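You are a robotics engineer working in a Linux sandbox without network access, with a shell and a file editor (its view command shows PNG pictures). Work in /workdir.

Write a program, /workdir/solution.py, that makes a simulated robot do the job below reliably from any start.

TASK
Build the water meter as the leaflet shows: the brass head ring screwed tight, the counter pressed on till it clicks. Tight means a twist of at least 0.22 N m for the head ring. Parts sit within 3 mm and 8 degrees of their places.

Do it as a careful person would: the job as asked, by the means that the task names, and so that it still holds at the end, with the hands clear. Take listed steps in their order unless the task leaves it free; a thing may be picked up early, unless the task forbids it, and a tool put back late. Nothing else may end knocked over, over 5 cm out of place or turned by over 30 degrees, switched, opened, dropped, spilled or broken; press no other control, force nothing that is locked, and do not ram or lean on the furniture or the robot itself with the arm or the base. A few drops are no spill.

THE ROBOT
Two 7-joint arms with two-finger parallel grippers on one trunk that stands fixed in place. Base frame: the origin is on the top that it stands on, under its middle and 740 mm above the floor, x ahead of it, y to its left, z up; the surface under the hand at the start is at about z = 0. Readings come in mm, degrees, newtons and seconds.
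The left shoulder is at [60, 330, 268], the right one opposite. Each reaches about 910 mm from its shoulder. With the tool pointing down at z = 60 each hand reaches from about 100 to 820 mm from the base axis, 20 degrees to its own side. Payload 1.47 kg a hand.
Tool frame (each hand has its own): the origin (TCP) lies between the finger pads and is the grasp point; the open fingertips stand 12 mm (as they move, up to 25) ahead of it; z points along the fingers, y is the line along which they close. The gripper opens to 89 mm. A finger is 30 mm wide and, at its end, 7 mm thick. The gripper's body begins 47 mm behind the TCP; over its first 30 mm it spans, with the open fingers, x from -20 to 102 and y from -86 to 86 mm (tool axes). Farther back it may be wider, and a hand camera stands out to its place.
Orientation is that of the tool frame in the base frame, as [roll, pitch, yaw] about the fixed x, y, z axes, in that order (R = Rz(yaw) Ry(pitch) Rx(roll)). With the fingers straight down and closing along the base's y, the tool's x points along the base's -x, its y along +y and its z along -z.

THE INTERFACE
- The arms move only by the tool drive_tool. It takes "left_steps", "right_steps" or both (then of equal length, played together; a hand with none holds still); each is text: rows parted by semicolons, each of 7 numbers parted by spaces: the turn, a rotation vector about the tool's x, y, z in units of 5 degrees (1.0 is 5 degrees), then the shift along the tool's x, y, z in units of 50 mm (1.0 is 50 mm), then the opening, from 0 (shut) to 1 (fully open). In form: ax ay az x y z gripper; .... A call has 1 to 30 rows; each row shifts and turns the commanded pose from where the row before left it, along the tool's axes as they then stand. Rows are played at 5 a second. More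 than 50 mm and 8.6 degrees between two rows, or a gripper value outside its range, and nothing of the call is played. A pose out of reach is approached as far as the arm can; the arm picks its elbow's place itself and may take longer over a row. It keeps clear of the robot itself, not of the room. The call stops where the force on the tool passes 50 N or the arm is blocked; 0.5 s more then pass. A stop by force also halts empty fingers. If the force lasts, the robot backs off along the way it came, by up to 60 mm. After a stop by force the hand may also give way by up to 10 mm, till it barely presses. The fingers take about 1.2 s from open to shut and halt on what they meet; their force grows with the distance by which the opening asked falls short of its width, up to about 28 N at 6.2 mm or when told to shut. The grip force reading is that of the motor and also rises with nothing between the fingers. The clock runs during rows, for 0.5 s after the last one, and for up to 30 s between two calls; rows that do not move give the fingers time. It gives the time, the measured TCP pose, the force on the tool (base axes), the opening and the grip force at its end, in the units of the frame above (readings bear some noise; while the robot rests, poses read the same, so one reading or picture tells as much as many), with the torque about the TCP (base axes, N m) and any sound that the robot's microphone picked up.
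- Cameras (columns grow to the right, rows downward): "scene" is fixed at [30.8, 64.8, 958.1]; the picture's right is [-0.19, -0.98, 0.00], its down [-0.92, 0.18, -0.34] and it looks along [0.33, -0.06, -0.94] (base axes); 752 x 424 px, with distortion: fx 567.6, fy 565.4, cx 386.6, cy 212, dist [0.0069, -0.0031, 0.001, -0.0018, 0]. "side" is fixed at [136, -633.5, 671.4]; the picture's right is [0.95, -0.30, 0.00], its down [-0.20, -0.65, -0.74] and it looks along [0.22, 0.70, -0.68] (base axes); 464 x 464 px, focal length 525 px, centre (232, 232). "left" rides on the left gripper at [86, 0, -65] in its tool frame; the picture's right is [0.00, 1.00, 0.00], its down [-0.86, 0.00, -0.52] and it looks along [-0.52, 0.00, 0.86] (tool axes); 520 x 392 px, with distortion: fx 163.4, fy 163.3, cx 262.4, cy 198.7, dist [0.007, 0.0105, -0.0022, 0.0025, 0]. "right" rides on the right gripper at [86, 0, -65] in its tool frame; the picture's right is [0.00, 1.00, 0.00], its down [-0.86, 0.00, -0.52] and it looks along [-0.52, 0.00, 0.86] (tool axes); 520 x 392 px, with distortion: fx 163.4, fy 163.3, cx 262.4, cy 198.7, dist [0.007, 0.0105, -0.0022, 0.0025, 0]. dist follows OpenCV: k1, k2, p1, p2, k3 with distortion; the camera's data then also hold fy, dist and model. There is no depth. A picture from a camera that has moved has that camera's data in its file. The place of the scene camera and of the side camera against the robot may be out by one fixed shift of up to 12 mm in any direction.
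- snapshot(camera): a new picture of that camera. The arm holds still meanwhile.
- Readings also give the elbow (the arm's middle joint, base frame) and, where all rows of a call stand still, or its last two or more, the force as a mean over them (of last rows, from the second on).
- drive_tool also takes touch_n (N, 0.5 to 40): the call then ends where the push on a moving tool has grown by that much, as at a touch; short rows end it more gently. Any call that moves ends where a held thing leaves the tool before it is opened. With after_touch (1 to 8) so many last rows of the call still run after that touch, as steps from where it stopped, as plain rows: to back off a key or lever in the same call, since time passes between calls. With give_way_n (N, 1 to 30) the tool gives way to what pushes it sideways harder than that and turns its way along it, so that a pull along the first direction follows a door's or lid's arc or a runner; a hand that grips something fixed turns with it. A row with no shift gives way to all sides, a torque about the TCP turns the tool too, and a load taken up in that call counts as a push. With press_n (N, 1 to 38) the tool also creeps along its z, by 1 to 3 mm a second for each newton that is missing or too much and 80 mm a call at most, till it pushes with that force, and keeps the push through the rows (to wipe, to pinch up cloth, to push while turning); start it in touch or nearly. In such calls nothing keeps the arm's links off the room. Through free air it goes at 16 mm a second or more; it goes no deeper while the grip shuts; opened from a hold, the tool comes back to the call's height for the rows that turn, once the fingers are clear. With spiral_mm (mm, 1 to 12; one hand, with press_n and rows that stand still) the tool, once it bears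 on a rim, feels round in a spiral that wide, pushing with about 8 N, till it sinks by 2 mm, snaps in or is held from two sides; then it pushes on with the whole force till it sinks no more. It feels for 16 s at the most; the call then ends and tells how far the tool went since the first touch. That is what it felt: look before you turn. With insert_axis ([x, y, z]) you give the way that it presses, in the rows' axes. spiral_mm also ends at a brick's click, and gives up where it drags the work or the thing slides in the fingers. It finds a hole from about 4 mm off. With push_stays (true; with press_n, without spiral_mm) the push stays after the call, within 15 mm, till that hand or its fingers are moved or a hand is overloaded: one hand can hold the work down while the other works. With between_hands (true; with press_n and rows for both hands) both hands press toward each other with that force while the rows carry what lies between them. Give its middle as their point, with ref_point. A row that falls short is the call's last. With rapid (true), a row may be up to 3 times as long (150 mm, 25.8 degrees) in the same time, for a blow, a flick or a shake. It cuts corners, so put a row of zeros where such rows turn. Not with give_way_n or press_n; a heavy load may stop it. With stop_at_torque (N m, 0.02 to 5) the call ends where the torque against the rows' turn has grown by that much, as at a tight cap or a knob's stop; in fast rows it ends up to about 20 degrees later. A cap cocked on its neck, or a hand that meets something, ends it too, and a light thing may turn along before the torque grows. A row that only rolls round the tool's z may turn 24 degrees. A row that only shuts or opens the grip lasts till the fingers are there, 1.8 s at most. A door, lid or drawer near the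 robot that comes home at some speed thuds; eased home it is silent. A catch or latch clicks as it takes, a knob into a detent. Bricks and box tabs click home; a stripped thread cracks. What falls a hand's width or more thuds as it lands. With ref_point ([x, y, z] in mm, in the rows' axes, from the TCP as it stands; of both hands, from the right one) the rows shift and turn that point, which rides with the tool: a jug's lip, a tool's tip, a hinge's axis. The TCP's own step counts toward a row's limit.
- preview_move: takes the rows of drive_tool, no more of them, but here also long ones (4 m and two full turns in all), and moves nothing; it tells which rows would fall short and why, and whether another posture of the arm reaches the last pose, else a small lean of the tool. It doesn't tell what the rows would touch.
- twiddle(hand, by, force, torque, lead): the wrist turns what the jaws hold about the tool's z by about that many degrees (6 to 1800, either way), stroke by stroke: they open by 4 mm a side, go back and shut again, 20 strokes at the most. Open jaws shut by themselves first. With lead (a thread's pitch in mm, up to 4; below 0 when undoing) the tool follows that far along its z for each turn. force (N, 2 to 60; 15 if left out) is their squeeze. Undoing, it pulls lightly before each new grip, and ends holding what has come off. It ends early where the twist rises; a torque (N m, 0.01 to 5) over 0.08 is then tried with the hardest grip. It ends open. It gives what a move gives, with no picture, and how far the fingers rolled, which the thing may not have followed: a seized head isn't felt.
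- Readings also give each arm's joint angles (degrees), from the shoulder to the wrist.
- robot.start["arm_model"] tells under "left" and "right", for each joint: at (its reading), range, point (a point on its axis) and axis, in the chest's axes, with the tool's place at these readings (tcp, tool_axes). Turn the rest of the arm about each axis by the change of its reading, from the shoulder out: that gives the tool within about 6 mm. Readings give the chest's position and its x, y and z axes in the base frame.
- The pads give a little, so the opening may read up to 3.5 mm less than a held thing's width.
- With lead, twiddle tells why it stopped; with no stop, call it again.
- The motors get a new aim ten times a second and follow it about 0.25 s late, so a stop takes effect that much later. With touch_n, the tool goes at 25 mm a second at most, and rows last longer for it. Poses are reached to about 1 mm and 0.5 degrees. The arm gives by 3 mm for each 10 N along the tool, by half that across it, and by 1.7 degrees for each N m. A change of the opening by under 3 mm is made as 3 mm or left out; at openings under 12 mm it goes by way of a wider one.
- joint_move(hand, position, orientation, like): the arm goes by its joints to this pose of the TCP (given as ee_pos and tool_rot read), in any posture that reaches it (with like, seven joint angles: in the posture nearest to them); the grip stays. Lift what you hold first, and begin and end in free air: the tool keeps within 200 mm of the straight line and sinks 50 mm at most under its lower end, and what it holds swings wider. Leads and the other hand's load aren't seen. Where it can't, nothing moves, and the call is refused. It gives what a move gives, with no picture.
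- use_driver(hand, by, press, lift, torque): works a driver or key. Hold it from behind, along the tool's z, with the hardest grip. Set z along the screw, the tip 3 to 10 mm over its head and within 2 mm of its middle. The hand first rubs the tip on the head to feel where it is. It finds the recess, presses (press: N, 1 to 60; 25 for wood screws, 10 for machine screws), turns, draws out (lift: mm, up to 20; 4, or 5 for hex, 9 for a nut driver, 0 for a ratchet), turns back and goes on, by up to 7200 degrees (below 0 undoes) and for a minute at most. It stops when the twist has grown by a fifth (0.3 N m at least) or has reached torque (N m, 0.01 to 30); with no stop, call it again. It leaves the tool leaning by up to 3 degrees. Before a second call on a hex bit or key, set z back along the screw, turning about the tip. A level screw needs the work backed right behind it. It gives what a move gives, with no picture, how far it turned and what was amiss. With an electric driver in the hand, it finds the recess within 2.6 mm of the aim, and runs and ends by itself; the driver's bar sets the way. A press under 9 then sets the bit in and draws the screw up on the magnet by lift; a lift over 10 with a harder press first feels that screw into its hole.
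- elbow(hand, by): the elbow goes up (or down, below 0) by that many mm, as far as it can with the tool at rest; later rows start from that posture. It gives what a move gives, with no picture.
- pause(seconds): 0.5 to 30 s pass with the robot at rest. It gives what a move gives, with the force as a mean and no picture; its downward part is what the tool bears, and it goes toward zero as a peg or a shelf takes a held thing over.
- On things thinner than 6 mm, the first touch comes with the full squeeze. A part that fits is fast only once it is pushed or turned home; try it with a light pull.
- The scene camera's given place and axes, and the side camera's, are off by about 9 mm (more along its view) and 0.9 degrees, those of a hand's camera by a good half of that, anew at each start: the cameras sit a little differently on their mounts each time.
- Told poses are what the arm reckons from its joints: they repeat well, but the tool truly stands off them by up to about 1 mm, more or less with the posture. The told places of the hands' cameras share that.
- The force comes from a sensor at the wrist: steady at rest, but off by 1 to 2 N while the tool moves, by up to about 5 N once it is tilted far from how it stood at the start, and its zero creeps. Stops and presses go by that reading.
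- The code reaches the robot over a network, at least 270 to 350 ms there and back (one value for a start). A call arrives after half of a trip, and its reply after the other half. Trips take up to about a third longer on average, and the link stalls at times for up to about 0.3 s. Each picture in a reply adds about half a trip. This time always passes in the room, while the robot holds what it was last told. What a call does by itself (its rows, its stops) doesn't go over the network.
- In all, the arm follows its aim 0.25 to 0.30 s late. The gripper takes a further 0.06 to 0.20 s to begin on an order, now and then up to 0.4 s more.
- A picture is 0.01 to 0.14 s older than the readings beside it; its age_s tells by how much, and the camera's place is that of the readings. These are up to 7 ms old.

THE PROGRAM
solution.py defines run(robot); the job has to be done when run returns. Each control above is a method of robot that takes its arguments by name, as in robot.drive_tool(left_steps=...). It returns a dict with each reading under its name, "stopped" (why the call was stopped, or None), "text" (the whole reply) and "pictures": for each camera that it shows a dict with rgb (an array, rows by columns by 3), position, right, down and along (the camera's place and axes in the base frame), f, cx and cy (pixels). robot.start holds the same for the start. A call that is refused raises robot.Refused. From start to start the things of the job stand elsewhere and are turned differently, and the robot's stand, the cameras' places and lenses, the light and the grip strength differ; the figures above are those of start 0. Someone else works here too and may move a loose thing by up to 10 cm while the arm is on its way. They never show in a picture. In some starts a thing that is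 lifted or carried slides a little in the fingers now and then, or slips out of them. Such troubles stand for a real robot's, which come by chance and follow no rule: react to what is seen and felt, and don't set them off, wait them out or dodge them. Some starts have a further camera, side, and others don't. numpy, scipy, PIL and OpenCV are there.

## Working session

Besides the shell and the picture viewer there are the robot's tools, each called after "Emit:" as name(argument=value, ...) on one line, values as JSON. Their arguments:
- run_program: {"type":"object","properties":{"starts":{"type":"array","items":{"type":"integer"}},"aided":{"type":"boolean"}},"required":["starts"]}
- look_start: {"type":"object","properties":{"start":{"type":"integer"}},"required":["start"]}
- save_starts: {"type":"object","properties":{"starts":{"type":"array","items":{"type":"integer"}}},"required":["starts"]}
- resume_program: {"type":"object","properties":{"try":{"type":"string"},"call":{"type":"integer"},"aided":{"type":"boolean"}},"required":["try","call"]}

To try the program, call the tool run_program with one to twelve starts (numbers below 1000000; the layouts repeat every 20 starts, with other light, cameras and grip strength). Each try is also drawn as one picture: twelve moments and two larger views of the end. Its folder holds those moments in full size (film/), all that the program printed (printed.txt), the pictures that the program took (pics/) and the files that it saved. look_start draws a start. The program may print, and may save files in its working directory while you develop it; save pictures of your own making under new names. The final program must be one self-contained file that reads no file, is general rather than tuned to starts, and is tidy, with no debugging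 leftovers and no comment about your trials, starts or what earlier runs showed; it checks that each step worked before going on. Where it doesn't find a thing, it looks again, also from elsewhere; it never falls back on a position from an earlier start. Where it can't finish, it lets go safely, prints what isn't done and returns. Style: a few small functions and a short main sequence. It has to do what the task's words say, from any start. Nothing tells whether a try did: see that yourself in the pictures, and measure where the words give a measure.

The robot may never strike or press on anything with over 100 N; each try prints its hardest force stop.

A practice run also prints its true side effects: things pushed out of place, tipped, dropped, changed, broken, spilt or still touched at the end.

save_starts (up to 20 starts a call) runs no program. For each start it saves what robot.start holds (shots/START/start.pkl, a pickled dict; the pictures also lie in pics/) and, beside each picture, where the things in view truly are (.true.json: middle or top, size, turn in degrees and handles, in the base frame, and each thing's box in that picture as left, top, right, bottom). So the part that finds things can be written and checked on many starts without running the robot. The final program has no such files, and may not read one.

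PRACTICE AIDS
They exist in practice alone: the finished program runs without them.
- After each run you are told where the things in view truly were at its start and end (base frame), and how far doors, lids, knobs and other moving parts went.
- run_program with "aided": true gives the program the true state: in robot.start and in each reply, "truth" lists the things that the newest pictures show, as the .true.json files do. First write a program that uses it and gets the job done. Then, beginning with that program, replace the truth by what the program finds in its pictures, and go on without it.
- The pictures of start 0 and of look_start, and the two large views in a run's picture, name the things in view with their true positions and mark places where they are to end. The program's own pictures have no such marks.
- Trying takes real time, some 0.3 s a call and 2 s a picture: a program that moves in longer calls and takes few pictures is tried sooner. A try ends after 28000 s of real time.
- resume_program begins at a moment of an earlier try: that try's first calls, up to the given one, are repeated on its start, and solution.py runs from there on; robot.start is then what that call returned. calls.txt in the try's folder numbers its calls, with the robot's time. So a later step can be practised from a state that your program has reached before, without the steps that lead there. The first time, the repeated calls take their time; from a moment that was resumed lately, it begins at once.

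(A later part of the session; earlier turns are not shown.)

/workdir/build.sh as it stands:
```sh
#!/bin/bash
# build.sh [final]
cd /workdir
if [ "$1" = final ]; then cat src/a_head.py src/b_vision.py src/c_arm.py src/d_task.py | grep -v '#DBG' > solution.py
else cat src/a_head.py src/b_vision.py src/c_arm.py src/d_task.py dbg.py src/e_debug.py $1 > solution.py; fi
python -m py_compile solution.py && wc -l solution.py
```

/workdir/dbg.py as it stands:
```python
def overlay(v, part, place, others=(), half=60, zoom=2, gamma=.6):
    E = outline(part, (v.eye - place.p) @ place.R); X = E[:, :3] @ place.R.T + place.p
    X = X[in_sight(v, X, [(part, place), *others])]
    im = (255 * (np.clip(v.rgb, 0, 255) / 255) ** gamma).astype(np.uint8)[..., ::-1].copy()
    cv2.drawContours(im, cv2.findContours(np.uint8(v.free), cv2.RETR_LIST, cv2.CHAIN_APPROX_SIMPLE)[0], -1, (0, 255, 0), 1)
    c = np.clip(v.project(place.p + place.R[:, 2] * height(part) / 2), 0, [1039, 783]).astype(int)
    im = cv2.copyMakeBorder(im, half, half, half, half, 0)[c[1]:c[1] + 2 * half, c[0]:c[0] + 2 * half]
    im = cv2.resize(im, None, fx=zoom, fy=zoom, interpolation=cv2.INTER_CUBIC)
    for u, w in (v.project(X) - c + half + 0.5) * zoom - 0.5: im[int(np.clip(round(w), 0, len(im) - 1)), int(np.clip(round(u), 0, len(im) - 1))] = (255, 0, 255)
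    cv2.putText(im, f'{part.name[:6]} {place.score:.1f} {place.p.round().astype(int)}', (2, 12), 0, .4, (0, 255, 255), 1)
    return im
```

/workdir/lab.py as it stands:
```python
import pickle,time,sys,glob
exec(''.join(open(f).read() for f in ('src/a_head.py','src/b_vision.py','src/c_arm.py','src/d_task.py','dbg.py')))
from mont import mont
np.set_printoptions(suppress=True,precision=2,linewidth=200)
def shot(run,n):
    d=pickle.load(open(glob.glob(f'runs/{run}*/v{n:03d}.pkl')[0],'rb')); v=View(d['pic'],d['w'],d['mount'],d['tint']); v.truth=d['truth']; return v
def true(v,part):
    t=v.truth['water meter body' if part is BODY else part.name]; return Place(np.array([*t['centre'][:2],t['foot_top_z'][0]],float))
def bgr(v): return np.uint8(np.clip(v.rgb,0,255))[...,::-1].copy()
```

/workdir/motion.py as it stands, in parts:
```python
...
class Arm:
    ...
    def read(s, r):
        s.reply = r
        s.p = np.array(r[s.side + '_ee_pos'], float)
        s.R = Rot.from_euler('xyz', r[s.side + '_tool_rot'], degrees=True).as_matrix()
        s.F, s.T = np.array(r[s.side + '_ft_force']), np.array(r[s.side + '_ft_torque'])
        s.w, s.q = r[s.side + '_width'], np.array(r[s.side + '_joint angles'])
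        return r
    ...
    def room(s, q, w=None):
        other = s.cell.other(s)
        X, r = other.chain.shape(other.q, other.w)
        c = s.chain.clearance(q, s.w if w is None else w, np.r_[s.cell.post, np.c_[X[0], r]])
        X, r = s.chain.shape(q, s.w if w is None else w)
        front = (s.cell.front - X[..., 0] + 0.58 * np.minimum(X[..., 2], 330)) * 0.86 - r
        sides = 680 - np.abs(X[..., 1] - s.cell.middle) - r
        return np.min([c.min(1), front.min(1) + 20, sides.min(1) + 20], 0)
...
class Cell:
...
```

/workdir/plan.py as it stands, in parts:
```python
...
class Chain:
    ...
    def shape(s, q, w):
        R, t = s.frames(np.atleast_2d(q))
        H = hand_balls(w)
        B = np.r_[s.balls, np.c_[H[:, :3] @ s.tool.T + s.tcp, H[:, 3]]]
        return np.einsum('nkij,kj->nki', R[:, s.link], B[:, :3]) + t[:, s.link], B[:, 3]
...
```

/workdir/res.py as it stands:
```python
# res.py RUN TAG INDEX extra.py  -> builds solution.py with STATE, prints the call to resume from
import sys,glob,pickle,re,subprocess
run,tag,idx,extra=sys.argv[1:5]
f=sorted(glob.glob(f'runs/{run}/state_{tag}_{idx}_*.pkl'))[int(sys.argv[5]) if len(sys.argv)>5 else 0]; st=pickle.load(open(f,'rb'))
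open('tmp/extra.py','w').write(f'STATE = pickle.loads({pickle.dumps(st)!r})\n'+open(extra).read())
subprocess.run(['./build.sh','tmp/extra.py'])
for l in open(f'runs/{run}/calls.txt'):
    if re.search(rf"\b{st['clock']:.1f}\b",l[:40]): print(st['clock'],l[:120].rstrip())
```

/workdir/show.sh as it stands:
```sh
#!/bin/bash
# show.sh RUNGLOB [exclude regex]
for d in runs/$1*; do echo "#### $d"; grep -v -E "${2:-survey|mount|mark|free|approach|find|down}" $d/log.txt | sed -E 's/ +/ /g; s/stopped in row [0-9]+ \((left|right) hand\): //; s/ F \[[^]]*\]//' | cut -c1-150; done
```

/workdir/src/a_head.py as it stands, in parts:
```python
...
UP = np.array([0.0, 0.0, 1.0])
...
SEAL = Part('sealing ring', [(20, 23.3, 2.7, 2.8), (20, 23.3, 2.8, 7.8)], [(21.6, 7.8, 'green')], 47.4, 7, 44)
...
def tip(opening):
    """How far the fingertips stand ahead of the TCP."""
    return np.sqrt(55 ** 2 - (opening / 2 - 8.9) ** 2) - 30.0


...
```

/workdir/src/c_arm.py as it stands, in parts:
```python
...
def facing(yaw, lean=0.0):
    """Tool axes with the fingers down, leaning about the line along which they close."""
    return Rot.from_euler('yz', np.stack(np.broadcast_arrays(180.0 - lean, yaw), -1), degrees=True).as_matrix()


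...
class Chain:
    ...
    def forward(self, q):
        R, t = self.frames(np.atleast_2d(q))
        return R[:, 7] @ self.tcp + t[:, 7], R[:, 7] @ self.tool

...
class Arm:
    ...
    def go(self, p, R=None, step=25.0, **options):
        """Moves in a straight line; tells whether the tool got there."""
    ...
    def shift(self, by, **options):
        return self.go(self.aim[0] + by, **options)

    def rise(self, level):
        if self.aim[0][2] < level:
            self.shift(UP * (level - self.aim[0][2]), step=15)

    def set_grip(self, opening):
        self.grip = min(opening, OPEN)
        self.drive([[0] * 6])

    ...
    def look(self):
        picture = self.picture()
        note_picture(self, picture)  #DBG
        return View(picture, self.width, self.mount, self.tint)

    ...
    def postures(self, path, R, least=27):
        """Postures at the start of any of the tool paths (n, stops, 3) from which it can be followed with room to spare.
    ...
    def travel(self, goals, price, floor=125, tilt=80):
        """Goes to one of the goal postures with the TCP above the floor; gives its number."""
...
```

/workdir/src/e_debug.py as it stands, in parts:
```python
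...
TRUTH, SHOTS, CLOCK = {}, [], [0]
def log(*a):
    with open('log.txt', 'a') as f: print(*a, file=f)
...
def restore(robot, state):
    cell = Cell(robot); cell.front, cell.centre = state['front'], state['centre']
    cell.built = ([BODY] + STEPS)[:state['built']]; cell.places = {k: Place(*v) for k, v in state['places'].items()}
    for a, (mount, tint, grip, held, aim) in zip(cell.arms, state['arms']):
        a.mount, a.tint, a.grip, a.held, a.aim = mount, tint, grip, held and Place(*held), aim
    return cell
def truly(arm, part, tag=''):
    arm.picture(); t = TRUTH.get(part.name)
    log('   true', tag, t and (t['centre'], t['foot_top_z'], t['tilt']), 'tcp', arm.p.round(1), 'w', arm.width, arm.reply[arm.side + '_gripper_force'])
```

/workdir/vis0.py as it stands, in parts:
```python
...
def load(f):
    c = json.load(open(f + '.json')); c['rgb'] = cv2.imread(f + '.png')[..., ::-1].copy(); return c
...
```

```bash
cd /workdir && ./show.sh 033_start9 | sed -n '/sealing/,$p' | head -60; ./show.sh 033_start5 "survey|mount|mark|free|down|same|meter " | cut -c1-130 | head -110
```

```text
v032 level sealing r q 2.20 p [ 56.8 -422.4 0. ] t 0 err [ 0.8 -1.4 -0.1] tt 0 [2.2 2.22] 1.01
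 * 347.1 right [ 56.9 -424.6 25.4] w 56.6 "touch
v033 level sealing r q 1.83 p [ 56.6 -421.4 -1.7] t 0 err [ 0.6 -0.4 -1.8] tt 0 [2.18 2.1 1.04] 1.04
v034 seal sealing r q 0.00 p [ 298.3 -146.9 98.2] t 0 err [0.3 0.1 0.1] tt 1
v034 meter body q 1.41 p [ 262.3 -160.8 0. ] t 0 err [ 0.3 -0.8 0. ] tt 0
 miss 5.3
 * 369.1 right [ 258.6 -160.6 111.2] w 21.7 "touch
 miss -0.8
 miss -0.8
v035 seated sealing r q 1.25 p [ 262.4 -160.5 45.8] t 0 err [ 5.4 0.5 -15.3] tt 32
v038 level head ring q 2.76 p [ 298.4 -464.1 4.8] t 0 err [ 1.4 -1.1 -0.1] tt 0 [2.96 2.83] 1.01
v039 level head ring q 2.70 p [ 298.4 -464.1 5. ] t 0 err [ 1.4 -1.1 0.1] tt 0 [2.94 2.81 2.62] 1.01
v040 same head ring q 3.15 p [ 276.2 -198.7 98.5] t 0 err [ 0.2 -1.6 -0.4] tt 0
v040 slid head ring q 3.17 p [ 276.2 -198.7 98.4] t 0 err [ 0.2 -1.7 -0.5] tt 0
v040 meter body q 1.11 p [ 258.2 -163.3 0. ] t 0 err [-3.8 -3.3 0. ] tt 0
 miss 47.8
 * 415.4 right [ 258.6 -162.6 88.7] w 54.7 "touch
 miss 11.8
 miss 10.9
v041 same head ring q 2.12 p [ 284.2 -195.1 98.5] t 1 err [ 1.2 -2.1 -0.4] tt 2
v041 slid head ring q 2.89 p [ 284.4 -195.1 99.2] t 2 err [ 0.9 -1.7 0.3] tt 2
v041 meter body q 1.20 p [ 262.8 -160.9 0. ] t 0 err [ 0.8 -0.9 0. ] tt 0
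 miss 47.0
 * 444.5 right [ 262.7 -159.8 99.5] w 54.7 "touch
 miss 23.3
 * 455.8 right [ 265.1 -162.4 82.7] w 54.3 'it sank and bears again, or is held from two sides
 miss 6.5
v042 same head ring q 2.58 p [ 292.9 -187.4 98.1] t 1 err [ 0.8 -1.3 -0.8] tt 0
v042 slid head ring q 2.66 p [ 292.5 -187. 98.5] t 1 err [ 0.5 -1. -0.4] tt 0
v042 meter body q 1.16 p [ 262.6 -160.8 0. ] t 0 err [ 0.6 -0.8 0. ] tt 0
 miss 47.3
 * 468.4 right [ 263.9 -160.8 96.4] w 54.3 "touch
 miss 20.1
 * 480.4 right [ 260.6 -165.7 86. ] w 54.0 'it sank and bears again, or is held from two sides
 miss 9.7
v043 same head ring q 1.59 p [ 282.7 -196.8 98.4] t 1 err [ 0.7 -2.9 -0.5] tt 7
v043 slid head ring q 2.69 p [ 283.2 -198.3 98.9] t 9 err [-0. -2.1 -0.2] tt 7
v043 meter body q 1.11 p [ 261.8 -161. 0. ] t 0 err [-0.2 -1. 0. ] tt 0
STUCK the head ring does not go in
 * 500.3 right [ 301.5 -466.5 39.5] w 54.0 "touch
v046 level head ring q 2.77 p [ 299.6 -465.8 4.7] t 0 err [ 1.6 -1.8 -0.2] tt 0 [2.9 2.84] 1.02
v047 level head ring q 2.70 p [ 299.5 -465.7 4.8] t 0 err [ 1.5 -1.7 -0.1] tt 0 [2.89 2.83 2.55] 1.01
 * 529.7 right [ 300.8 -465.2 111.1] w 12.9 'the held thing left the tool
STUCK the head ring slipped out
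v050 level head ring q 2.77 p [ 299.1 -465.3 5.1] t 0 err [ 1.1 -1.3 0.2] tt 0 [2.94 2.82] 1.03
v051 level head ring q 2.75 p [ 299.3 -465.3 4.9] t 0 err [ 1.3 -1.3 -0. ] tt 0 [2.96 2.85 2.75] 1.01
v052 same head ring q 3.22 p [ 275.2 -198.8 98.1] t 1 err [ 0.1 -1.8 0.2] tt 0
v052 slid head ring q 3.24 p [ 275.2 -199. 97.9] t 1 err [ 0.2 -2. 0. ] tt 0
v052 meter body q 1.10 p [ 262.3 -160.8 0. ] t 0 err [ 0.3 -0.8 0. ] tt 0
 miss 47.3
 * 567.9 right [ 262.6 -160.5 99.1] w 54.7 "touch
 miss 22.1
 * 578.2 right [ 262.9 -162.8 84. ] w 54.3 'it sank and bears again, or is held from two sides
 miss 7.0
v053 same head ring q 2.26 p [ 288. -192.1 98.4] t 1 err [ 1. -2.1 0.5] tt 3
v053 slid head ring q 2.88 p [ 288.5 -192.6 98.3] t 3 err [ 0.9 -1.9 0.4] tt 3
v053 meter body q 1.14 p [ 261.8 -160.5 0. ] t 0 err [-0.2 -0.5 0. ] tt 0
 miss 46.9
 * 590.8 right [ 262.2 -160.1 97.2] w 54.3 "touch
 miss 20.2
#### runs/033_start5
v001 find strainer q 1.84 p [129.6 237.9 3. ] t 0 err [ 0.6 -1.1 2.6] tt 0
approach left lean 6 clutter 0.27 1.29 price 368.0 [-0.09 0.05 -0.99] room [79.55]
v003 level strainer q 1.88 p [128.5 239.1 1.1] t 0 err [-0.5 0.1 0.8] tt 0 [1.75 1.71] 1.01
v004 level strainer q 1.68 p [128. 239.6 -0.6] t 0 err [-1. 0.6 -0.9] tt 0 [1.81 1.77 1.91] 1.05
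v005 slid strainer q 2.14 p [308.3 -72.3 70.1] t 0 err [ 1.2 0.6 -0.2] tt 0
 miss 29.6
 * 132.7 left [265.2 -71.6 71.7] w 36.3 "touch
 miss -0.4
 miss -0.4
v006 seated strainer q 1.45 p [269.3 -71.2 19.2] t 0 err [ 3.3 -0.2 -1.2] tt 0
v007 find measuring q 1.40 p [282.8 210.2 3. ] t 0 err [ 1.8 1.2 -2.1] tt 0
approach left lean 0 clutter 0.23 0.6 price -112.0 [ 0. 0. -1.] room [125.06]
v009 level measuring q 1.35 p [283. 209.8 4.8] t 0 err [-66. -0.2 -0.3] tt 0 [2.55 0.15] 1.0
STUCK the measuring chamber has moved
v010 find measuring q 0.33 p [345. 209.1 3. ] t 0 err [-4. -0.9 -2.1] tt 0
v011 find measuring q 0.71 p [347.7 211. 3. ] t 0 err [-1.3 1. -2.1] tt 0
approach left lean 0 clutter 0.18 0.77 price -185.0 [ 0. 0. -1.] room [121.47]
v013 level measuring q 2.39 p [350.3 210.5 5.3] t 0 err [1.3 0.5 0.2] tt 0 [2.53 2.42] 1.01
v014 level measuring q 2.26 p [350.4 210.5 5. ] t 0 err [ 1.4 0.5 -0.1] tt 0 [2.54 2.43 2.01] 1.02
refused it found no way there; nothing moved [108. -4. -59. 116. 156. -54. 9.] [137.41]
refused it found no way there; nothing moved [108. -3. -59. 115. 156. -54. 16.] [138.3]
refused it found no way there; nothing moved [108. -3. -59. 115. 156. -54. 16.] [138.3]
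refused it found no way there; nothing moved [108. -3. -59. 115. 156. -54. 16.] [138.3]
refused it found no way there; nothing moved [108. -3. -59. 115. 156. -54. 16.] [138.3]
refused it found no way there; nothing moved [108. -3. -59. 115. 156. -54. 16.] [138.3]
STUCK the arm finds no way
 * 257.2 left [350.2 210.5 64.6] w 30.1 "touch
v015 find measuring q 1.46 p [350.3 210.4 5. ] t 0 err [ 1.3 0.4 -0.1] tt 0
approach left lean 0 clutter 0.47 0.83 price 251.0 [ 0. -0. -1.] room [112.63]
v017 level measuring q 2.16 p [350.2 210.1 5.2] t 0 err [1.2 0.1 0.1] tt 0 [2.02 2.23] 1.0
v018 level measuring q 2.12 p [350.3 210.2 4.7] t 0 err [ 1.3 0.2 -0.4] tt 0 [1.99 2.22 2.12] 1.01
v019 slid measuring q 2.16 p [305.3 -57.6 70.9] t 1 err [1. 0.4 0.8] tt 0
 miss 36.5
 * 304.5 left [267.1 -71.3 81.2] w 30.1 "touch
 miss -0.2
 miss -0.2
v020 seated measuring q 1.44 p [266.5 -72.3 23.1] t 0 err [ 0.5 -0.3 1. ] tt 0
v021 find impeller q 2.08 p [228.9 239.2 3. ] t 0 err [ 1.9 1.2 -2.6] tt 0
approach left lean 0 clutter 0.56 1.07 price 387.0 [ 0. 0. -1.] room [120.5]
v023 level impeller q 1.87 p [227.5 239.3 4.1] t 0 err [ 0.5 1.3 -1.5] tt 0 [1.53 2.35] 1.08
v024 level impeller q 1.88 p [227.5 238.8 4.4] t 0 err [ 0.5 0.8 -1.2] tt 0 [1.52 2.35 1.93] 1.03
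v025 slid impeller q 1.40 p [267.4 -31.6 80. ] t 1 err [ 0.4 -0. 0.4] tt 0
 miss 42.1
 * 351.8 left [266.8 -70.2 88.2] w 10.8 "touch
 miss -0.5
 miss -0.5
v026 seated impeller q 0.88 p [266.7 -70.3 25.9] t 0 err [-0.3 1.7 -0.7] tt 1
v027 find chamber c q 2.49 p [312. 136.7 3. ] t 0 err [-0. 2.7 -1.9] tt 0
approach left lean 0 clutter 0.71 0.8 price 608.0 [ 0. -0. -1.] room [56.71]
v029 level chamber c q 3.08 p [313.5 134.3 4.7] t 0 err [ 1.5 0.3 -0.2] tt 0 [2.75 3.36] 1.02
v030 level chamber c q 2.81 p [313.4 134.4 4.8] t 0 err [ 1.4 0.4 -0.1] tt 0 [2.76 3.36 2.31] 1.03
v031 slid chamber c q 2.77 p [298.4 -44.9 87.9] t 1 err [1.2 0.9 0. ] tt 0
 miss 20.1
 * 398.2 left [267.3 -71.3 97.5] w 19.5 "touch
 miss -0.0
 miss -0.0
v032 seated chamber c q 1.85 p [266.4 -71.9 58.2] t 0 err [0.4 0.1 1.3] tt 0
v033 find sealing r q 2.46 p [ 160.4 -327.8 3. ] t 0 err [-0.6 0.2 -2.1] tt 0
approach right lean 18 clutter 0.52 1.08 price 887.0 [-0.31 -0. -0.95] room [63.4]
v035 level sealing r q 2.47 p [ 161.6 -328. 4.9] t 0 err [ 0.6 -0. -0.2] tt 0 [2.61 2.35] 0.98
 * 452.5 right [ 165.5 -328.4 30.2] w 56.7 "touch
v036 level sealing r q 2.14 p [ 161.3 -328.1 4.7] t 0 err [ 0.3 -0.1 -0.4] tt 0 [2.6 2.34 1.33] 1.01
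 * 466.4 right [ 255.5 -202.8 85.4] w 21.7 'stopped (right hand): the force on the tool passed its limit at 54 N (the readings are
v037 seal sealing r q 0.00 p [266.5 -33.7 98.4] t 0 err [-0.5 -1.7 0.3] tt 15
 miss 4.8
 miss -7.4
 miss -7.4
v038 seal sealing r q 0.00 p [271.8 -35.8 98.9] t 0 err [-1.2 -1.8 -0.2] tt 15
 miss 4.5
 miss -6.8
 miss -6.8
v039 seal sealing r q 0.00 p [277.8 -37.5 98.3] t 0 err [-1.2 -1.5 0.2] tt 15
 miss 4.6
 miss -6.7
 miss -6.7
v040 seal sealing r q 0.00 p [271.9 -35.1 98. ] t 0 err [-1.1 -1.1 -0.1] tt 15
 miss 5.8
 miss -7.6
 miss -7.6
STUCK the sealing ring does not go in
 * 507.5 right [ 276.1 -137.6 122.9] w 0.0 'stopped (right hand): the held thing left the tool
v041 find sealing r q 0.02 p [ 160.3 -343.1 4.7] t 0 err [-181.7 -63.1 -4.4] tt 170
v042 find sealing r q 1.52 p [ 340.1 -280.3 3. ] t 0 err [-1.9 -0.3 -6.1] tt 170
approach right lean 0 clutter 0.53 0.8 price 373.0 [-0. -0. -1.] room [89.7]
v044 level sealing r q 2.13 p [ 341.2 -281.5 6.1] t 0 err [-0.8 -1.5 -3. ] tt 170 [2. 2.06] 1.13
 * 606.7 right [ 341.6 -281.3 26.2] w 56.7 "touch
v045 level sealing r q 1.85 p [ 341.2 -281.6 6. ] t 0 err [-0.8 -1.6 -3.1] tt 170 [2.55 2.5 2.04] 1.22
v045 tilted sealing r q 2.25 p [ 342.3 -281. 8.9] t 10 err [-0.3 -0.8 -0.2] tt 170
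v046 seal sealing r q 0.00 p [235.4 -47.5 98.2] t 10 err [0.9 0. 2. ] tt 169
v047 seal sealing r q 0.00 p [236. -46.5 99. ] t 10 err [ 0.4 -0. 1.8] tt 169
v048 seal sealing r q 0.00 p [235.1 -46.5 99.1] t 10 err [0.5 0. 1.9] tt 169
v049 seal sealing r q 0.00 p [235.1 -46.5 99.1] t 10 err [0.5 0. 1.9] tt 169
STUCK the sealing ring does not go in
 * 656.4 right [ 342.7 -281.1 35.1] w 21.7 "touch
v050 find sealing r q 1.95 p [ 340.4 -281.8 8.9] t 0 err [-0.6 -0.8 -1.2] tt 167
approach right lean 0 clutter 0.26 0.78 price -59.0 [ 0. 0. -1.] room [82.96]
v052 level sealing r q 2.11 p [ 340.5 -281.2 8. ] t 0 err [-0.5 -0.2 -2.1] tt 167 [1.83 1.85] 1.11
 * 679.3 right [ 341.5 -280.5 26.6] w 55.2 "touch
v053 level sealing r q 1.77 p [ 340.8 -281. 6.9] t 0 err [-0.2 -0. -3.2] tt 167 [1.99 1.83 1.08] 1.19
v054 seal sealing r q 0.00 p [235.6 -97.2 98.1] t 0 err [-1.4 -1.2 -2. ] tt 169
 miss 5.3
 miss -7.2
 miss -7.2
v055 seal sealing r q 0.00 p [228.4 -85.3 98.4] t 0 err [-1.6 -0.3 -1.7] tt 169
 miss 4.4
 miss -6.3
 miss -6.3
v056 seal sealing r q 0.00 p [226.9 -78.3 98.7] t 0 err [-2.1 -0.4 -1.4] tt 169
 miss 4.5
```

```bash
cd /workdir && grep -n -E " 4(5[5-9]|6[0-9]|7[0-2])\.[0-9] s" runs/033_start5/calls.txt; ls runs/033_start5/film | head -20; grep "466.4" runs/033_start5/log.txt; cat runs/033_start5/printed.txt | head -20; ls runs/033_start5 | grep state
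```

```text
251:251 455.4 s snapshot
252:252 458.4 s drive_tool
253:253 459.5 s drive_tool
254:254 460.9 s drive_tool
255:255 462.5 s drive_tool
256:256 464.9 s joint_move
257:257 466.4 s joint_move
258:258 468.8 s joint_move
259:259 470.3 s pause
260:260 470.6 s snapshot
261:261 472.2 s drive_tool
00_0s.png
01_25s.png
02_75s.png
03_111s.png
04_141s.png
05_179s.png
06_223s.png
07_279s.png
08_352s.png
09_490s.png
10_609s.png
11_747s.png
   * 466.4 right [ 255.5 -202.8   85.4] w 21.7 F [-0.3, -1.0, 2.8] 'stopped (right hand): the force on the tool passed its limit at 54 N (the readings are from after the stop)
state_build_0_50.pkl
state_build_1_137.pkl
state_build_1_156.pkl
state_build_1_261.pkl
state_build_2_309.pkl
state_build_3_356.pkl
state_build_4_403.pkl
state_build_4_526.pkl
state_build_4_660.pkl
state_grip_0_112.pkl
state_grip_1_238.pkl
state_grip_1_280.pkl
state_grip_2_332.pkl
state_grip_3_380.pkl
state_grip_4_455.pkl
state_grip_4_609.pkl
state_grip_4_682.pkl
state_lower_0_128.pkl
state_lower_1_300.pkl
state_lower_2_346.pkl
state_lower_3_395.pkl
state_lower_4_472.pkl
state_lower_4_482.pkl
state_lower_4_492.pkl
state_lower_4_501.pkl
state_lower_4_697.pkl
state_lower_4_706.pkl
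state_lower_4_716.pkl
state_lower_4_726.pkl
```

View /workdir/runs/033_start5/film.png

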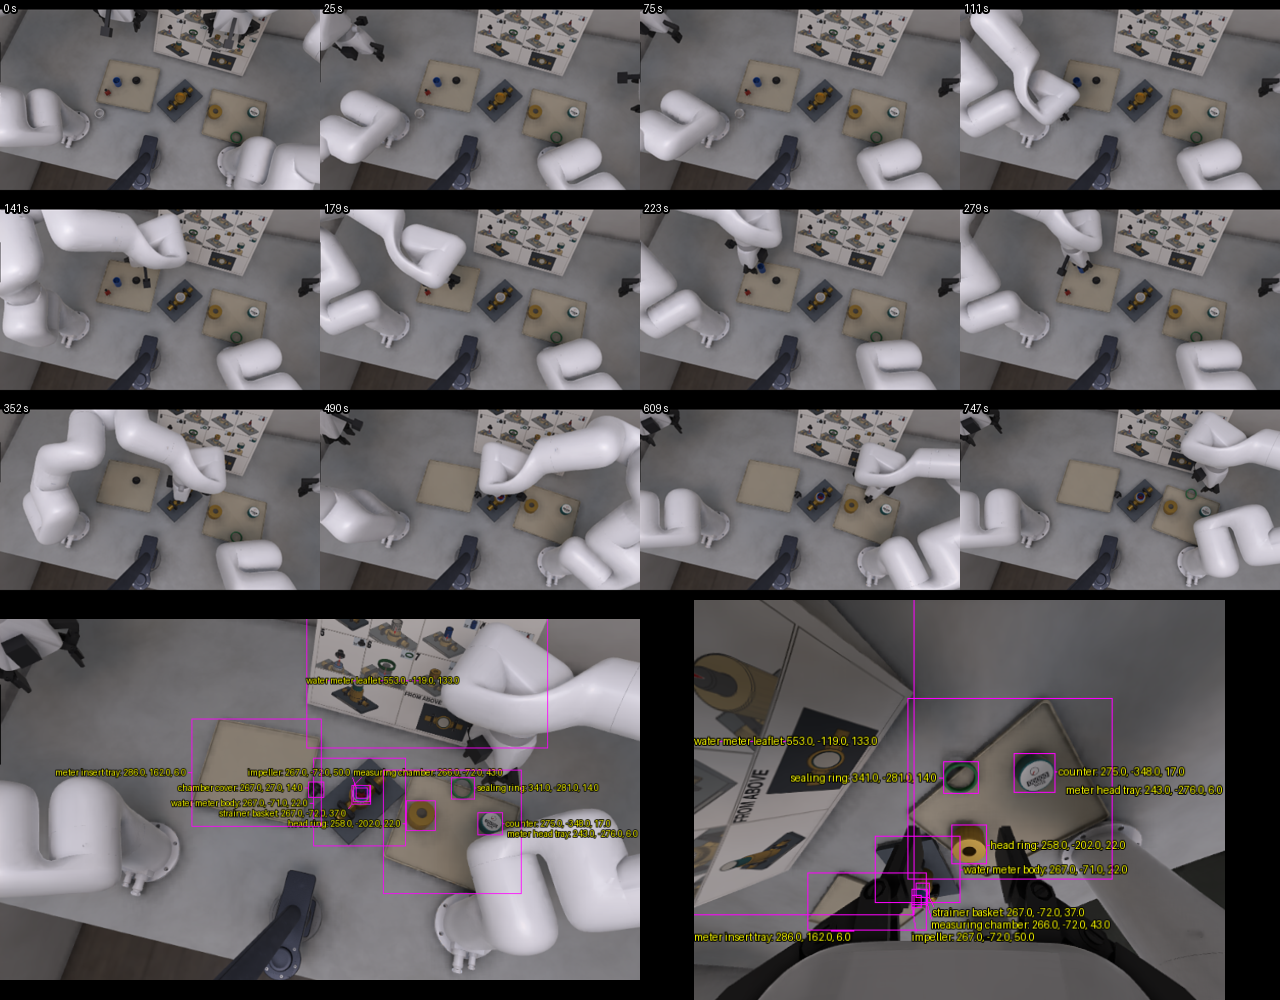

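```bash
cd /workdir && ls runs/033_start5 | grep -v -E "^(state|v[0-9]|o[0-9])"; cat > x2.py <<'EOF'
def run(robot):
    r = robot.start
    log({k: r[k] for k in r if k.startswith('right') or k in ('clock', 'stopped')})
EOF
./build.sh x2.py
```

```text
calls.txt
film
film.png
log.txt
pics
printed.txt
solution.py
885 solution.py
```

Emit:
resume_program(try="runs/033_start5", call=255)

```text
start 5: the program ran to its end; ended at 458 s after 0 calls; force stops 0; side effects: wm seal is still touched; picture: runs/034_start5/film.png
truly, at the start (base frame, mm): water meter body middle [267.0, -72.0, 22.0], turned -34.0 degrees; strainer basket middle [129.0, 239.0, 17.0], turned -65.0 degrees; measuring chamber middle [281.0, 209.0, 26.0], turned -171.0 degrees; impeller middle [227.0, 238.0, 29.0], turned -73.0 degrees; chamber cover middle [312.0, 134.0, 18.0], turned 110.0 degrees; sealing ring middle [161.0, -328.0, 9.0], turned -107.0 degrees; head ring middle [242.0, -224.0, 22.0], turned 109.0 degrees; counter middle [279.0, -381.0, 17.0], turned 77.0 degrees; water meter leaflet middle [553.0, -119.0, 133.0], turned -94.0 degrees; meter insert tray middle [286.0, 162.0, 6.0], turned -89.0 degrees; meter head tray middle [241.0, -313.0, 6.0], turned -93.0 degrees
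truly, at the end (base frame, mm): water meter body middle [267.0, -72.0, 22.0], turned -34.0 degrees; strainer basket middle [267.0, -72.0, 37.0], turned 146.0 degrees; measuring chamber middle [266.0, -72.0, 42.0], turned -116.0 degrees; impeller middle [266.0, -72.0, 50.0], turned -74.0 degrees; chamber cover middle [266.0, -73.0, 70.0], turned -180.0 degrees; sealing ring middle [160.0, -329.0, 28.0], turned -106.0 degrees; head ring middle [242.0, -224.0, 22.0], turned 109.0 degrees; counter middle [279.0, -381.0, 17.0], turned 77.0 degrees; meter head tray middle [241.0, -313.0, 6.0], turned -93.0 degrees; meter insert tray middle [286.0, 162.0, 6.0], turned -89.0 degrees; water meter leaflet middle [553.0, -119.0, 133.0], turned -94.0 degrees
```

Emit:
resume_program(try="runs/033_start5", call=256)

```text
start 5: the program ran to its end; ended at 461 s after 0 calls; force stops 0; side effects: wm seal is still touched; wm head is still touched; picture: runs/035_start5/film.png
truly, at the start (base frame, mm): water meter body middle [267.0, -72.0, 22.0], turned -34.0 degrees; strainer basket middle [129.0, 239.0, 17.0], turned -65.0 degrees; measuring chamber middle [281.0, 209.0, 26.0], turned -171.0 degrees; impeller middle [227.0, 238.0, 29.0], turned -73.0 degrees; chamber cover middle [312.0, 134.0, 18.0], turned 110.0 degrees; sealing ring middle [161.0, -328.0, 9.0], turned -107.0 degrees; head ring middle [242.0, -224.0, 22.0], turned 109.0 degrees; counter middle [279.0, -381.0, 17.0], turned 77.0 degrees; water meter leaflet middle [553.0, -119.0, 133.0], turned -94.0 degrees; meter insert tray middle [286.0, 162.0, 6.0], turned -89.0 degrees; meter head tray middle [241.0, -313.0, 6.0], turned -93.0 degrees
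truly, at the end (base frame, mm): water meter body middle [267.0, -71.0, 22.0], turned -34.0 degrees; strainer basket middle [267.0, -72.0, 37.0], turned 146.0 degrees; measuring chamber middle [267.0, -72.0, 42.0], turned -115.0 degrees; chamber cover middle [266.0, -72.0, 70.0], turned -179.0 degrees; sealing ring middle [248.0, -215.0, 51.0], turned -152.0 degrees; head ring middle [275.0, -187.0, 29.0], turned 94.0 degrees; counter middle [287.0, -350.0, 17.0], turned 73.0 degrees; meter head tray middle [254.0, -279.0, 6.0], turned -98.0 degrees; water meter leaflet middle [553.0, -119.0, 133.0], turned -94.0 degrees; meter insert tray middle [286.0, 162.0, 6.0], turned -89.0 degrees
```

Emit:
resume_program(try="runs/033_start5", call=257)

```text
start 5: the program ran to its end; ended at 462 s after 0 calls; force stops 1, the hardest at 60 N; side effects: wm seal is still touched; picture: runs/036_start5/film.png
truly, at the start (base frame, mm): water meter body middle [267.0, -72.0, 22.0], turned -34.0 degrees; strainer basket middle [129.0, 239.0, 17.0], turned -65.0 degrees; measuring chamber middle [281.0, 209.0, 26.0], turned -171.0 degrees; impeller middle [227.0, 238.0, 29.0], turned -73.0 degrees; chamber cover middle [312.0, 134.0, 18.0], turned 110.0 degrees; sealing ring middle [161.0, -328.0, 9.0], turned -107.0 degrees; head ring middle [242.0, -224.0, 22.0], turned 109.0 degrees; counter middle [279.0, -381.0, 17.0], turned 77.0 degrees; water meter leaflet middle [553.0, -119.0, 133.0], turned -94.0 degrees; meter insert tray middle [286.0, 162.0, 6.0], turned -89.0 degrees; meter head tray middle [241.0, -313.0, 6.0], turned -93.0 degrees
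truly, at the end (base frame, mm): water meter body middle [267.0, -71.0, 22.0], turned -34.0 degrees; strainer basket middle [267.0, -72.0, 37.0], turned 146.0 degrees; measuring chamber middle [267.0, -72.0, 42.0], turned -115.0 degrees; chamber cover middle [266.0, -72.0, 70.0], turned -179.0 degrees; sealing ring middle [253.0, -204.0, 60.0], turned -156.0 degrees; head ring middle [340.0, -205.0, 33.0], turned 130.0 degrees; counter middle [287.0, -350.0, 17.0], turned 72.0 degrees; meter head tray middle [254.0, -278.0, 6.0], turned -98.0 degrees; water meter leaflet middle [553.0, -119.0, 133.0], turned -94.0 degrees; meter insert tray middle [286.0, 162.0, 6.0], turned -89.0 degrees
```

```bash
cd /workdir && cat runs/03[456]_start5/log.txt
```

```text
{'stopped': None, 'clock': 458.0, 'right_ee_pos': [165.2, -329.0, 52.5], 'right_tool_rot': [-179.9, 17.9, 0.1], 'right_ft_force': [0.5, 0.0, -0.7], 'right_ft_torque': [0.0, 0.08, 0.0], 'right_width': 21.7, 'right_gripper_force': 27.6, 'right_joint angles': [99.4, -26.7, -86.4, 160.7, 148.8, -44.3, -135.6], 'right_elbow': [133.0, -448.0, 531.1], 'right hand out of reach, approached as far as the arm can': "row 1 (row 1: the arm would meet the robot's body; short by 15.0 mm and 0.0 degrees)", "right joints allow a turn about the tool's z of": [0.0, 0.0]}
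{'stopped': None, 'clock': 460.4, 'right_ee_pos': [249.6, -215.0, 76.2], 'right_tool_rot': [177.7, 8.3, -46.5], 'right_ft_force': [-10.1, -20.2, 19.7], 'right_ft_torque': [-0.29, 0.08, -0.01], 'right_width': 21.7, 'right_gripper_force': 27.6, 'right_joint angles': [123.4, -25.3, -87.6, 146.2, 153.5, -41.6, -75.8], 'right_elbow': [172.0, -404.0, 534.1]}
{'stopped': 'stopped (right hand): the force on the tool passed its limit at 60 N (the readings are from after the stop); the commanded pose is now the measured one', 'clock': 461.9, 'right_ee_pos': [254.4, -203.8, 84.9], 'right_tool_rot': [176.9, 8.5, -51.0], 'right_ft_force': [0.5, 0.1, -0.4], 'right_ft_torque': [-0.03, 0.07, 0.01], 'right_width': 21.7, 'right_gripper_force': 27.6, 'right_joint angles': [125.9, -25.6, -88.2, 143.8, 154.6, -43.4, -71.1], 'right_elbow': [176.0, -401.0, 533.1]}
```

```bash
cd /workdir && cat > to.py <<'EOF'
exec(open('lab.py').read())
log=print
def note_reply(a): pass
class Rb: pass
rb=Rb(); rb.start=pickle.load(open('shots/5/start.pkl','rb')); cell=Cell(rb); A=cell.arms[1]; A.width=21.7
print(A.chain.low,A.chain.high)
q=np.array([[99.4,-26.7,-86.4,160.7,148.8,-44.3,-135.6]])
print(A.chain.forward(q)[0],A.room(q))
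(X,),r=A.chain.shape(q,21.7); k=A.chain.link
D=cdist(X,X)-r[:,None]-r
for a in range(8):
    print(a,[round(D[k==a][:,k==b].min()) if b<a-1 else None for b in range(8)][:max(a-1,0)])
EOF
python to.py; grep -n "least\|room" plan.py motion.py t[0-9a-f].py | head -20
```

```text
[-175. -116. -175.   -3. -175.  -95. -175.] [175. 118. 175. 181. 175. 178. 175.]
[[ 165.11 -328.89   52.46]] [43.98]
0 []
1 []
2 [28]
3 [216, 107]
4 [223, 132, 34]
5 [171, 103, 109, 118]
6 [59, 48, 97, 153, 13]
7 [44, 47, 117, 249, 180, 97]
plan.py:49:        R, t = s.frames(np.atleast_2d(q))
plan.py:68:        R, t = s.frames(np.atleast_2d(q))
motion.py:52:    def room(s, q, w=None):
motion.py:61:        p, R = np.atleast_2d(p), R.reshape(-1, 3, 3)
motion.py:67:        room = s.room(q, w) if len(q) else np.zeros(0)
motion.py:68:        return q[room > 24], k[room > 24], room[room > 24]
motion.py:69:    def route(s, goals, price, floor, ceiling, tilt, least):
motion.py:72:            return (s.room(q) > least) & (p[:, 2] > floor) & (p[:, 2] < ceiling) & (-R[:, 2, 2] > np.cos(np.radians(tilt)))
motion.py:73:        least = min(least, s.room(s.q[None])[0] - 3)
motion.py:96:        for k, least in enumerate((28, 28, 36, 45, 24)):
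motion.py:97:            plan = s.route(goals[best], price[best], floor, ceiling + 80 * k, tilt + 20 * k, least)
motion.py:107:                    print('refused', e, q.round(), s.room(q[None])); return False
motion.py:111:        q, _, room = s.postures(np.array(p, float), R, w, 200)
motion.py:112:        return s.travel(q, -2 * np.minimum(room, 60), **k) is not None
t5.py:9:print(A.q,A.room(A.q[None]))
t5.py:11:q, k, room = A.postures(np.tile([290,9,140], (len(yaw), 1)), Rr)
t5.py:12:cost = np.linalg.norm((q - A.q) * JOINT_WEIGHT, axis=1) - 2 * np.minimum(room, 60)
t5.py:14:    print(q[i],room[i],yaw[k[i]])
t5.py:15:    Q=np.linspace(A.q,q[i],12); p,Rr=A.chain.fk(Q); print('  ',A.room(Q),p[:,2],np.degrees(np.arccos(-Rr[:,2,2])))
t7.py:4:from scipy.optimize import least_squares
```

```bash
cd /workdir && grep -E " 2(3[7-9]|4[0-9]|5[0-2])\.[0-9] s" runs/033_start5/calls.txt
```

```text
129 237.7 s pause
130 238.0 s snapshot
131 240.3 s drive_tool
132 241.4 s drive_tool
133 243.8 s drive_tool
134 250.8 s joint_move
```

```bash
cd /workdir && cat > x2.py <<'EOF'
def run(robot):
    cell = restore(robot, STATE); A = cell.arms[0]; A.aim = A.p, A.R
    log(A.q, A.p, A.R[:, 2], A.room(A.q[None]))
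    goal = np.array([108., -4, -59, 116, 156, -54, 9]); q0 = A.q.copy()
    Q = np.linspace(q0, goal, 9); P, R = A.chain.forward(Q); log(P.round(), A.room(Q))
    for f in (1, .75, .5, .25):
        q = q0 + f * (goal - q0); (p,), (R,) = A.chain.forward(q)
        try:
            A.read(robot.joint_move(hand='left', position=p.tolist(), like=q.tolist(), orientation=Rot.from_matrix(R).as_euler('xyz', degrees=True).tolist()))
            log(f, 'ok', A.q, q); break
        except robot.Refused as e: log(f, e)
    log(A.reply['text'])
EOF
python res.py 033_start5 grip 1 x2.py
```

```text
895 solution.py
237.7 129 237.7 s pause
```

Emit:
resume_program(try="runs/033_start5", call=133)

```text
start 5: the program ran to its end; ended at 246 s after 2 calls; force stops 0; side effects: wm chamber is still touched; picture: runs/037_start5/film.png
truly, at the start (base frame, mm): water meter body middle [267.0, -72.0, 22.0], turned -34.0 degrees; strainer basket middle [129.0, 239.0, 17.0], turned -65.0 degrees; measuring chamber middle [281.0, 209.0, 26.0], turned -171.0 degrees; impeller middle [227.0, 238.0, 29.0], turned -73.0 degrees; chamber cover middle [312.0, 134.0, 18.0], turned 110.0 degrees; sealing ring middle [161.0, -328.0, 9.0], turned -107.0 degrees; head ring middle [242.0, -224.0, 22.0], turned 109.0 degrees; counter middle [279.0, -381.0, 17.0], turned 77.0 degrees; water meter leaflet middle [553.0, -119.0, 133.0], turned -94.0 degrees; meter insert tray middle [286.0, 162.0, 6.0], turned -89.0 degrees; meter head tray middle [241.0, -313.0, 6.0], turned -93.0 degrees
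truly, at the end (base frame, mm): water meter body middle [267.0, -72.0, 22.0], turned -34.0 degrees; strainer basket middle [266.0, -71.0, 37.0], turned 145.0 degrees; measuring chamber middle [393.0, 141.0, 196.0], turned 156.0 degrees; impeller middle [227.0, 238.0, 29.0], turned -73.0 degrees; chamber cover middle [312.0, 134.0, 18.0], turned 110.0 degrees; sealing ring middle [161.0, -328.0, 9.0], turned -107.0 degrees; head ring middle [242.0, -224.0, 22.0], turned 109.0 degrees; counter middle [279.0, -381.0, 17.0], turned 77.0 degrees; meter insert tray middle [286.0, 162.0, 6.0], turned -89.0 degrees; meter head tray middle [241.0, -313.0, 6.0], turned -93.0 degrees; water meter leaflet middle [553.0, -119.0, 133.0], turned -94.0 degrees
```

```bash
cd /workdir && cat runs/037_start5/log.txt; sed -n 134,142p runs/033_start5/calls.txt
```

```text
[135.4 -22.3 -99.6 128.1 151.3 -51.6  53.9] [350.8 209.9 129.7] [ 0.  0. -1.] [112.81]
[[351. 210. 130.]
 [361. 199. 150.]
 [370. 189. 170.]
 [376. 178. 189.]
 [379. 166. 206.]
 [382. 154. 221.]
 [382. 141. 233.]
 [381. 127. 243.]
 [378. 113. 251.]] [112.81 111.86 112.59 114.8  118.19 122.44 127.2  132.19 137.12]
1 it found no way there; nothing moved
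0.75 ok [112.6  -7.6 -67.6 118.9 156.3 -52.9  18.9] [114.85  -8.57 -69.15 119.03 154.82 -53.4   20.23]
clock: 246.3
left_ee_pos: [381.3, 140.2, 232.7]
left_tool_rot: [169.4, 14.2, 140.7]
left_ft_force: [-0.5, -0.6, -0.8]
left_ft_torque: [0.07, -0.09, 0.02]
left_width: 30.1
left_gripper_force: 27.8
left_joint angles: [112.6, -7.6, -67.6, 118.9, 156.3, -52.9, 18.9]
left_elbow: [112.1, 329.1, 561.1]
right_ee_pos: [290.3, -489.5, 270.2]
right_tool_rot: [180.0, -0.2, 0.2]
right_ft_force: [-0.1, 0.0, 0.0]
right_ft_torque: [-0.01, -0.01, 0.0]
right_width: 88.7
right_gripper_force: 0.1
right_joint angles: [17.8, -53.3, -36.9, 142.3, -28.8, 85.2, -4.0]
right_elbow: [-130.0, -424.0, 477.1]
chest position: [0.2, -0.1, 268.0]
chest axes: [[1.0, 0.0, 0.0], [0.0, 1.0, 0.0001], [0.0, -0.0001, 1.0]]
134 250.8 s joint_move
135 257.2 s drive_tool
136 258.7 s drive_tool
137 260.4 s drive_tool
138 261.4 s drive_tool
139 263.0 s joint_move
140 264.3 s pause
141 264.6 s snapshot
142 266.5 s drive_tool
```

```bash
cd /workdir && cat > x2.py <<'EOF'
def run(robot):
    cell = restore(robot, STATE); A = cell.arms[1]; p0 = A.aim[0].copy()
    log(p0)
    for w, dz in ((44, -1.5), (41, -1.5), (36, -1), (30, 0)):
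        A.go(p0 + UP * dz)
        A.set_grip(w); A.set_grip(w); truly(A, SEAL, f'grip {w}'); log(A.reply['right_ft_force'])
        A.shift(UP * 12, step=5); truly(A, SEAL, 'lifted')
        A.look()
        robot.pause(seconds=5); truly(A, SEAL, 'later')
        A.go(p0 + UP * dz, step=5); A.set_grip(57)
EOF
python res.py 033_start11 grip 4 x2.py
```

```text
893 solution.py
315.8 184 315.8 s pause
```

Emit:
resume_program(try="runs/033_start11", call=185, aided=true)

```text
start 11: the program ran to its end; ended at 412 s after 60 calls; force stops 2, the hardest at 50 N; side effects: none; picture: runs/038_start11/film.png
truly, at the start (base frame, mm): water meter body middle [290.0, 9.0, 22.0], turned -165.0 degrees; strainer basket middle [250.0, 194.0, 22.0], turned 69.0 degrees; measuring chamber middle [345.0, 324.0, 26.0], turned -100.0 degrees; impeller middle [204.0, 234.0, 29.0], turned -10.0 degrees; chamber cover middle [329.0, 180.0, 18.0], turned -94.0 degrees; sealing ring middle [240.0, -321.0, 9.0], turned -76.0 degrees; head ring middle [385.0, -365.0, 22.0], turned 18.0 degrees; counter middle [363.0, -234.0, 17.0], turned -63.0 degrees; water meter leaflet middle [579.0, 24.0, 133.0], turned -90.0 degrees; meter insert tray middle [293.0, 238.0, 6.0], turned -94.0 degrees; meter head tray middle [302.0, -296.0, 6.0], turned -78.0 degrees
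truly, at the end (base frame, mm): water meter body middle [290.0, 9.0, 22.0], turned -165.0 degrees; strainer basket middle [291.0, 9.0, 37.0], turned 65.0 degrees; measuring chamber middle [291.0, 9.0, 42.0], turned -151.0 degrees; impeller middle [291.0, 9.0, 50.0], turned -50.0 degrees; chamber cover middle [290.0, 9.0, 70.0], turned 176.0 degrees; sealing ring middle [241.0, -320.0, 9.0], turned -79.0 degrees; head ring middle [385.0, -365.0, 22.0], turned 18.0 degrees; counter middle [364.0, -234.0, 17.0], turned -63.0 degrees; meter head tray middle [302.0, -296.0, 6.0], turned -78.0 degrees; meter insert tray middle [293.0, 238.0, 6.0], turned -94.0 degrees
```

```bash
cd /workdir && cat runs/038_start11/log.txt | cut -c1-200
```

```text
[ 239.9 -321.    29.2]
   * 320.3 right [ 240.3 -321.    28.5] w 44.5 F [-0.1, 0.0, 0.5] 'stopped in row 1 (right hand): the held thing left the tool
   true grip 44 ([240.0, -321.0, 9.0], [5.0, 13.0], 0) tcp [ 240.4 -320.9   28.6] w 44.7 1.2
[-0.4, 0.1, 0.7]
   true lifted ([240.0, -321.0, 9.0], [5.0, 13.0], 0) tcp [ 240.4 -321.1   40.3] w 43.9 0.1
   true later ([240.0, -321.0, 9.0], [5.0, 13.0], 0) tcp [ 240.3 -321.1   40.3] w 43.9 0.1
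   true grip 41 ([240.0, -321.0, 9.0], [5.0, 13.0], 0) tcp [ 241.1 -320.7   28.9] w 41.6 0.4
[-0.9, 1.2, 3.1]
   true lifted ([239.0, -321.0, 9.0], [5.0, 13.0], 0) tcp [ 239.7 -321.2   39.9] w 41.1 0.1
   true later ([239.0, -321.0, 9.0], [5.0, 13.0], 0) tcp [ 239.7 -321.2   39.9] w 41.1 0.0
   * 365.6 right [ 241.6 -319.1   29.1] w 37.7 F [-2.1, 0.0, 12.0] 'stopped in row 1 (right hand): the force on the tool passed its limit at 50 N (the readings are from after the stop)
   * 367.0 right [ 242.  -318.2   29.5] w 36.4 F [-1.1, 1.0, 4.1] 'stopped in row 1 (right hand): the held thing left the tool
   true grip 36 ([240.0, -318.0, 9.0], [5.0, 13.0], 0) tcp [ 242.1 -318.2   29.5] w 36.9 1.3
[-1.2, 0.9, 4.2]
   true lifted ([240.0, -318.0, 9.0], [5.0, 13.0], 0) tcp [ 242.  -318.6   41.3] w 35.9 0.1
   true later ([240.0, -318.0, 9.0], [5.0, 13.0], 0) tcp [ 242.1 -318.6   41.3] w 35.9 0.0
   * 391.2 right [ 240.9 -320.8   29.6] w 31.2 F [0.3, -0.7, 8.1] 'stopped in row 1 (right hand): the force on the tool passed its limit at 50 N (the readings are from after the stop)
   true grip 30 ([241.0, -320.0, 9.0], [5.0, 13.0], 0) tcp [ 241.2 -320.5   29.7] w 30.4 0.9
[-0.8, -0.1, 10.1]
   true lifted ([240.0, -320.0, 9.0], [5.0, 13.0], 0) tcp [ 240.3 -320.8   39.7] w 29.9 0.0
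   true later ([240.0, -320.0, 9.0], [5.0, 13.0], 0) tcp [ 240.3 -320.8   39.7] w 29.9 0.0
```

```bash
cd /workdir && grep -h -E "(seated|free) +sealing" runs/03[23]_*/log.txt; cat > x2.py <<'EOF'
def run(robot):
    cell = restore(robot, STATE); A = cell.arms[1]
    truly(A, SEAL, 'start'); t = TRUTH[SEAL.name]; log(t, cell.centre)
    d = np.array(t['centre']) - cell.centre; yaw0 = np.degrees(np.arctan2(d[1], d[0])) + 90
    for yaw in (yaw0, yaw0 + 90):
        R = facing(np.array([yaw, yaw + 180])); p = cell.centre + UP * (53 + tip(47))
        A.set_grip(68)
        q, _, price = A.postures(np.tile([p + UP * 60, p], (2, 1, 1)), R)
        A.travel(q, price, floor=120); A.look()
        A.go(p, step=4, touch_n=2); truly(A, SEAL, 'down')
        for w in (56, 52, 47.5):
            A.set_grip(w); truly(A, SEAL, f'w {w}')
        A.set_grip(60); truly(A, SEAL, 'open'); A.rise(140); A.look()
EOF
python res.py 033_start11 build 5 x2.py
```

```text
v044 seated  sealing r  q 1.10 p [286.7   7.5  46.8] tilt 0.0 err [ -2.3  -3.5 -13.3] true tilt 25
v044 free    sealing r  q 1.26 p [287.5   9.9  53.8] tilt 3.0 err [-1.3 -1.1 -6.3] true tilt 25
v040 seated  sealing r  q 0.89 p [267.6 -64.1  43.3] tilt 0.0 err [ 0.6 -0.1 -0.8] true tilt 0
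v040 free    sealing r  q 1.06 p [268.4 -62.7  45.6] tilt 9.1 err [1.2 0.7 1.4] true tilt 0
v033 seated sealing r  q 0.98 p [287.7  11.   45.3] t 0 err [ -2.3  -2.  -13.8] tt 33
v033 free   sealing r  q 1.24 p [291.4  10.6  46.8] t 12 err [  0.9  -3.1 -12.4] tt 33
v035 seated sealing r  q 1.25 p [ 262.4 -160.5   45.8] t 0 err [  5.4   0.5 -15.3] tt 32
v035 free   sealing r  q 1.56 p [ 267.4 -159.9   51.7] t 24 err [ 8.8  0.9 -9.7] tt 32
896 solution.py
338.2 197 338.2 s pause
```

Emit:
resume_program(try="runs/033_start11", call=198, aided=true)

```text
start 11: the program ran to its end; ended at 396 s after 46 calls; force stops 0; side effects: none; picture: runs/039_start11/film.png
truly, at the start (base frame, mm): water meter body middle [290.0, 9.0, 22.0], turned -165.0 degrees; strainer basket middle [250.0, 194.0, 22.0], turned 69.0 degrees; measuring chamber middle [345.0, 324.0, 26.0], turned -100.0 degrees; impeller middle [204.0, 234.0, 29.0], turned -10.0 degrees; chamber cover middle [329.0, 180.0, 18.0], turned -94.0 degrees; sealing ring middle [240.0, -321.0, 9.0], turned -76.0 degrees; head ring middle [385.0, -365.0, 22.0], turned 18.0 degrees; counter middle [363.0, -234.0, 17.0], turned -63.0 degrees; water meter leaflet middle [579.0, 24.0, 133.0], turned -90.0 degrees; meter insert tray middle [293.0, 238.0, 6.0], turned -94.0 degrees; meter head tray middle [302.0, -296.0, 6.0], turned -78.0 degrees
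truly, at the end (base frame, mm): water meter body middle [290.0, 9.0, 22.0], turned -165.0 degrees; strainer basket middle [290.0, 9.0, 37.0], turned 65.0 degrees; measuring chamber middle [291.0, 9.0, 42.0], turned -151.0 degrees; chamber cover middle [290.0, 9.0, 70.0], turned 176.0 degrees; sealing ring middle [291.0, 12.0, 63.0], turned -79.0 degrees; head ring middle [385.0, -365.0, 22.0], turned 18.0 degrees; counter middle [363.0, -234.0, 17.0], turned -63.0 degrees; meter insert tray middle [293.0, 238.0, 6.0], turned -94.0 degrees; water meter leaflet middle [579.0, 24.0, 133.0], turned -90.0 degrees; meter head tray middle [302.0, -296.0, 6.0], turned -78.0 degrees
```

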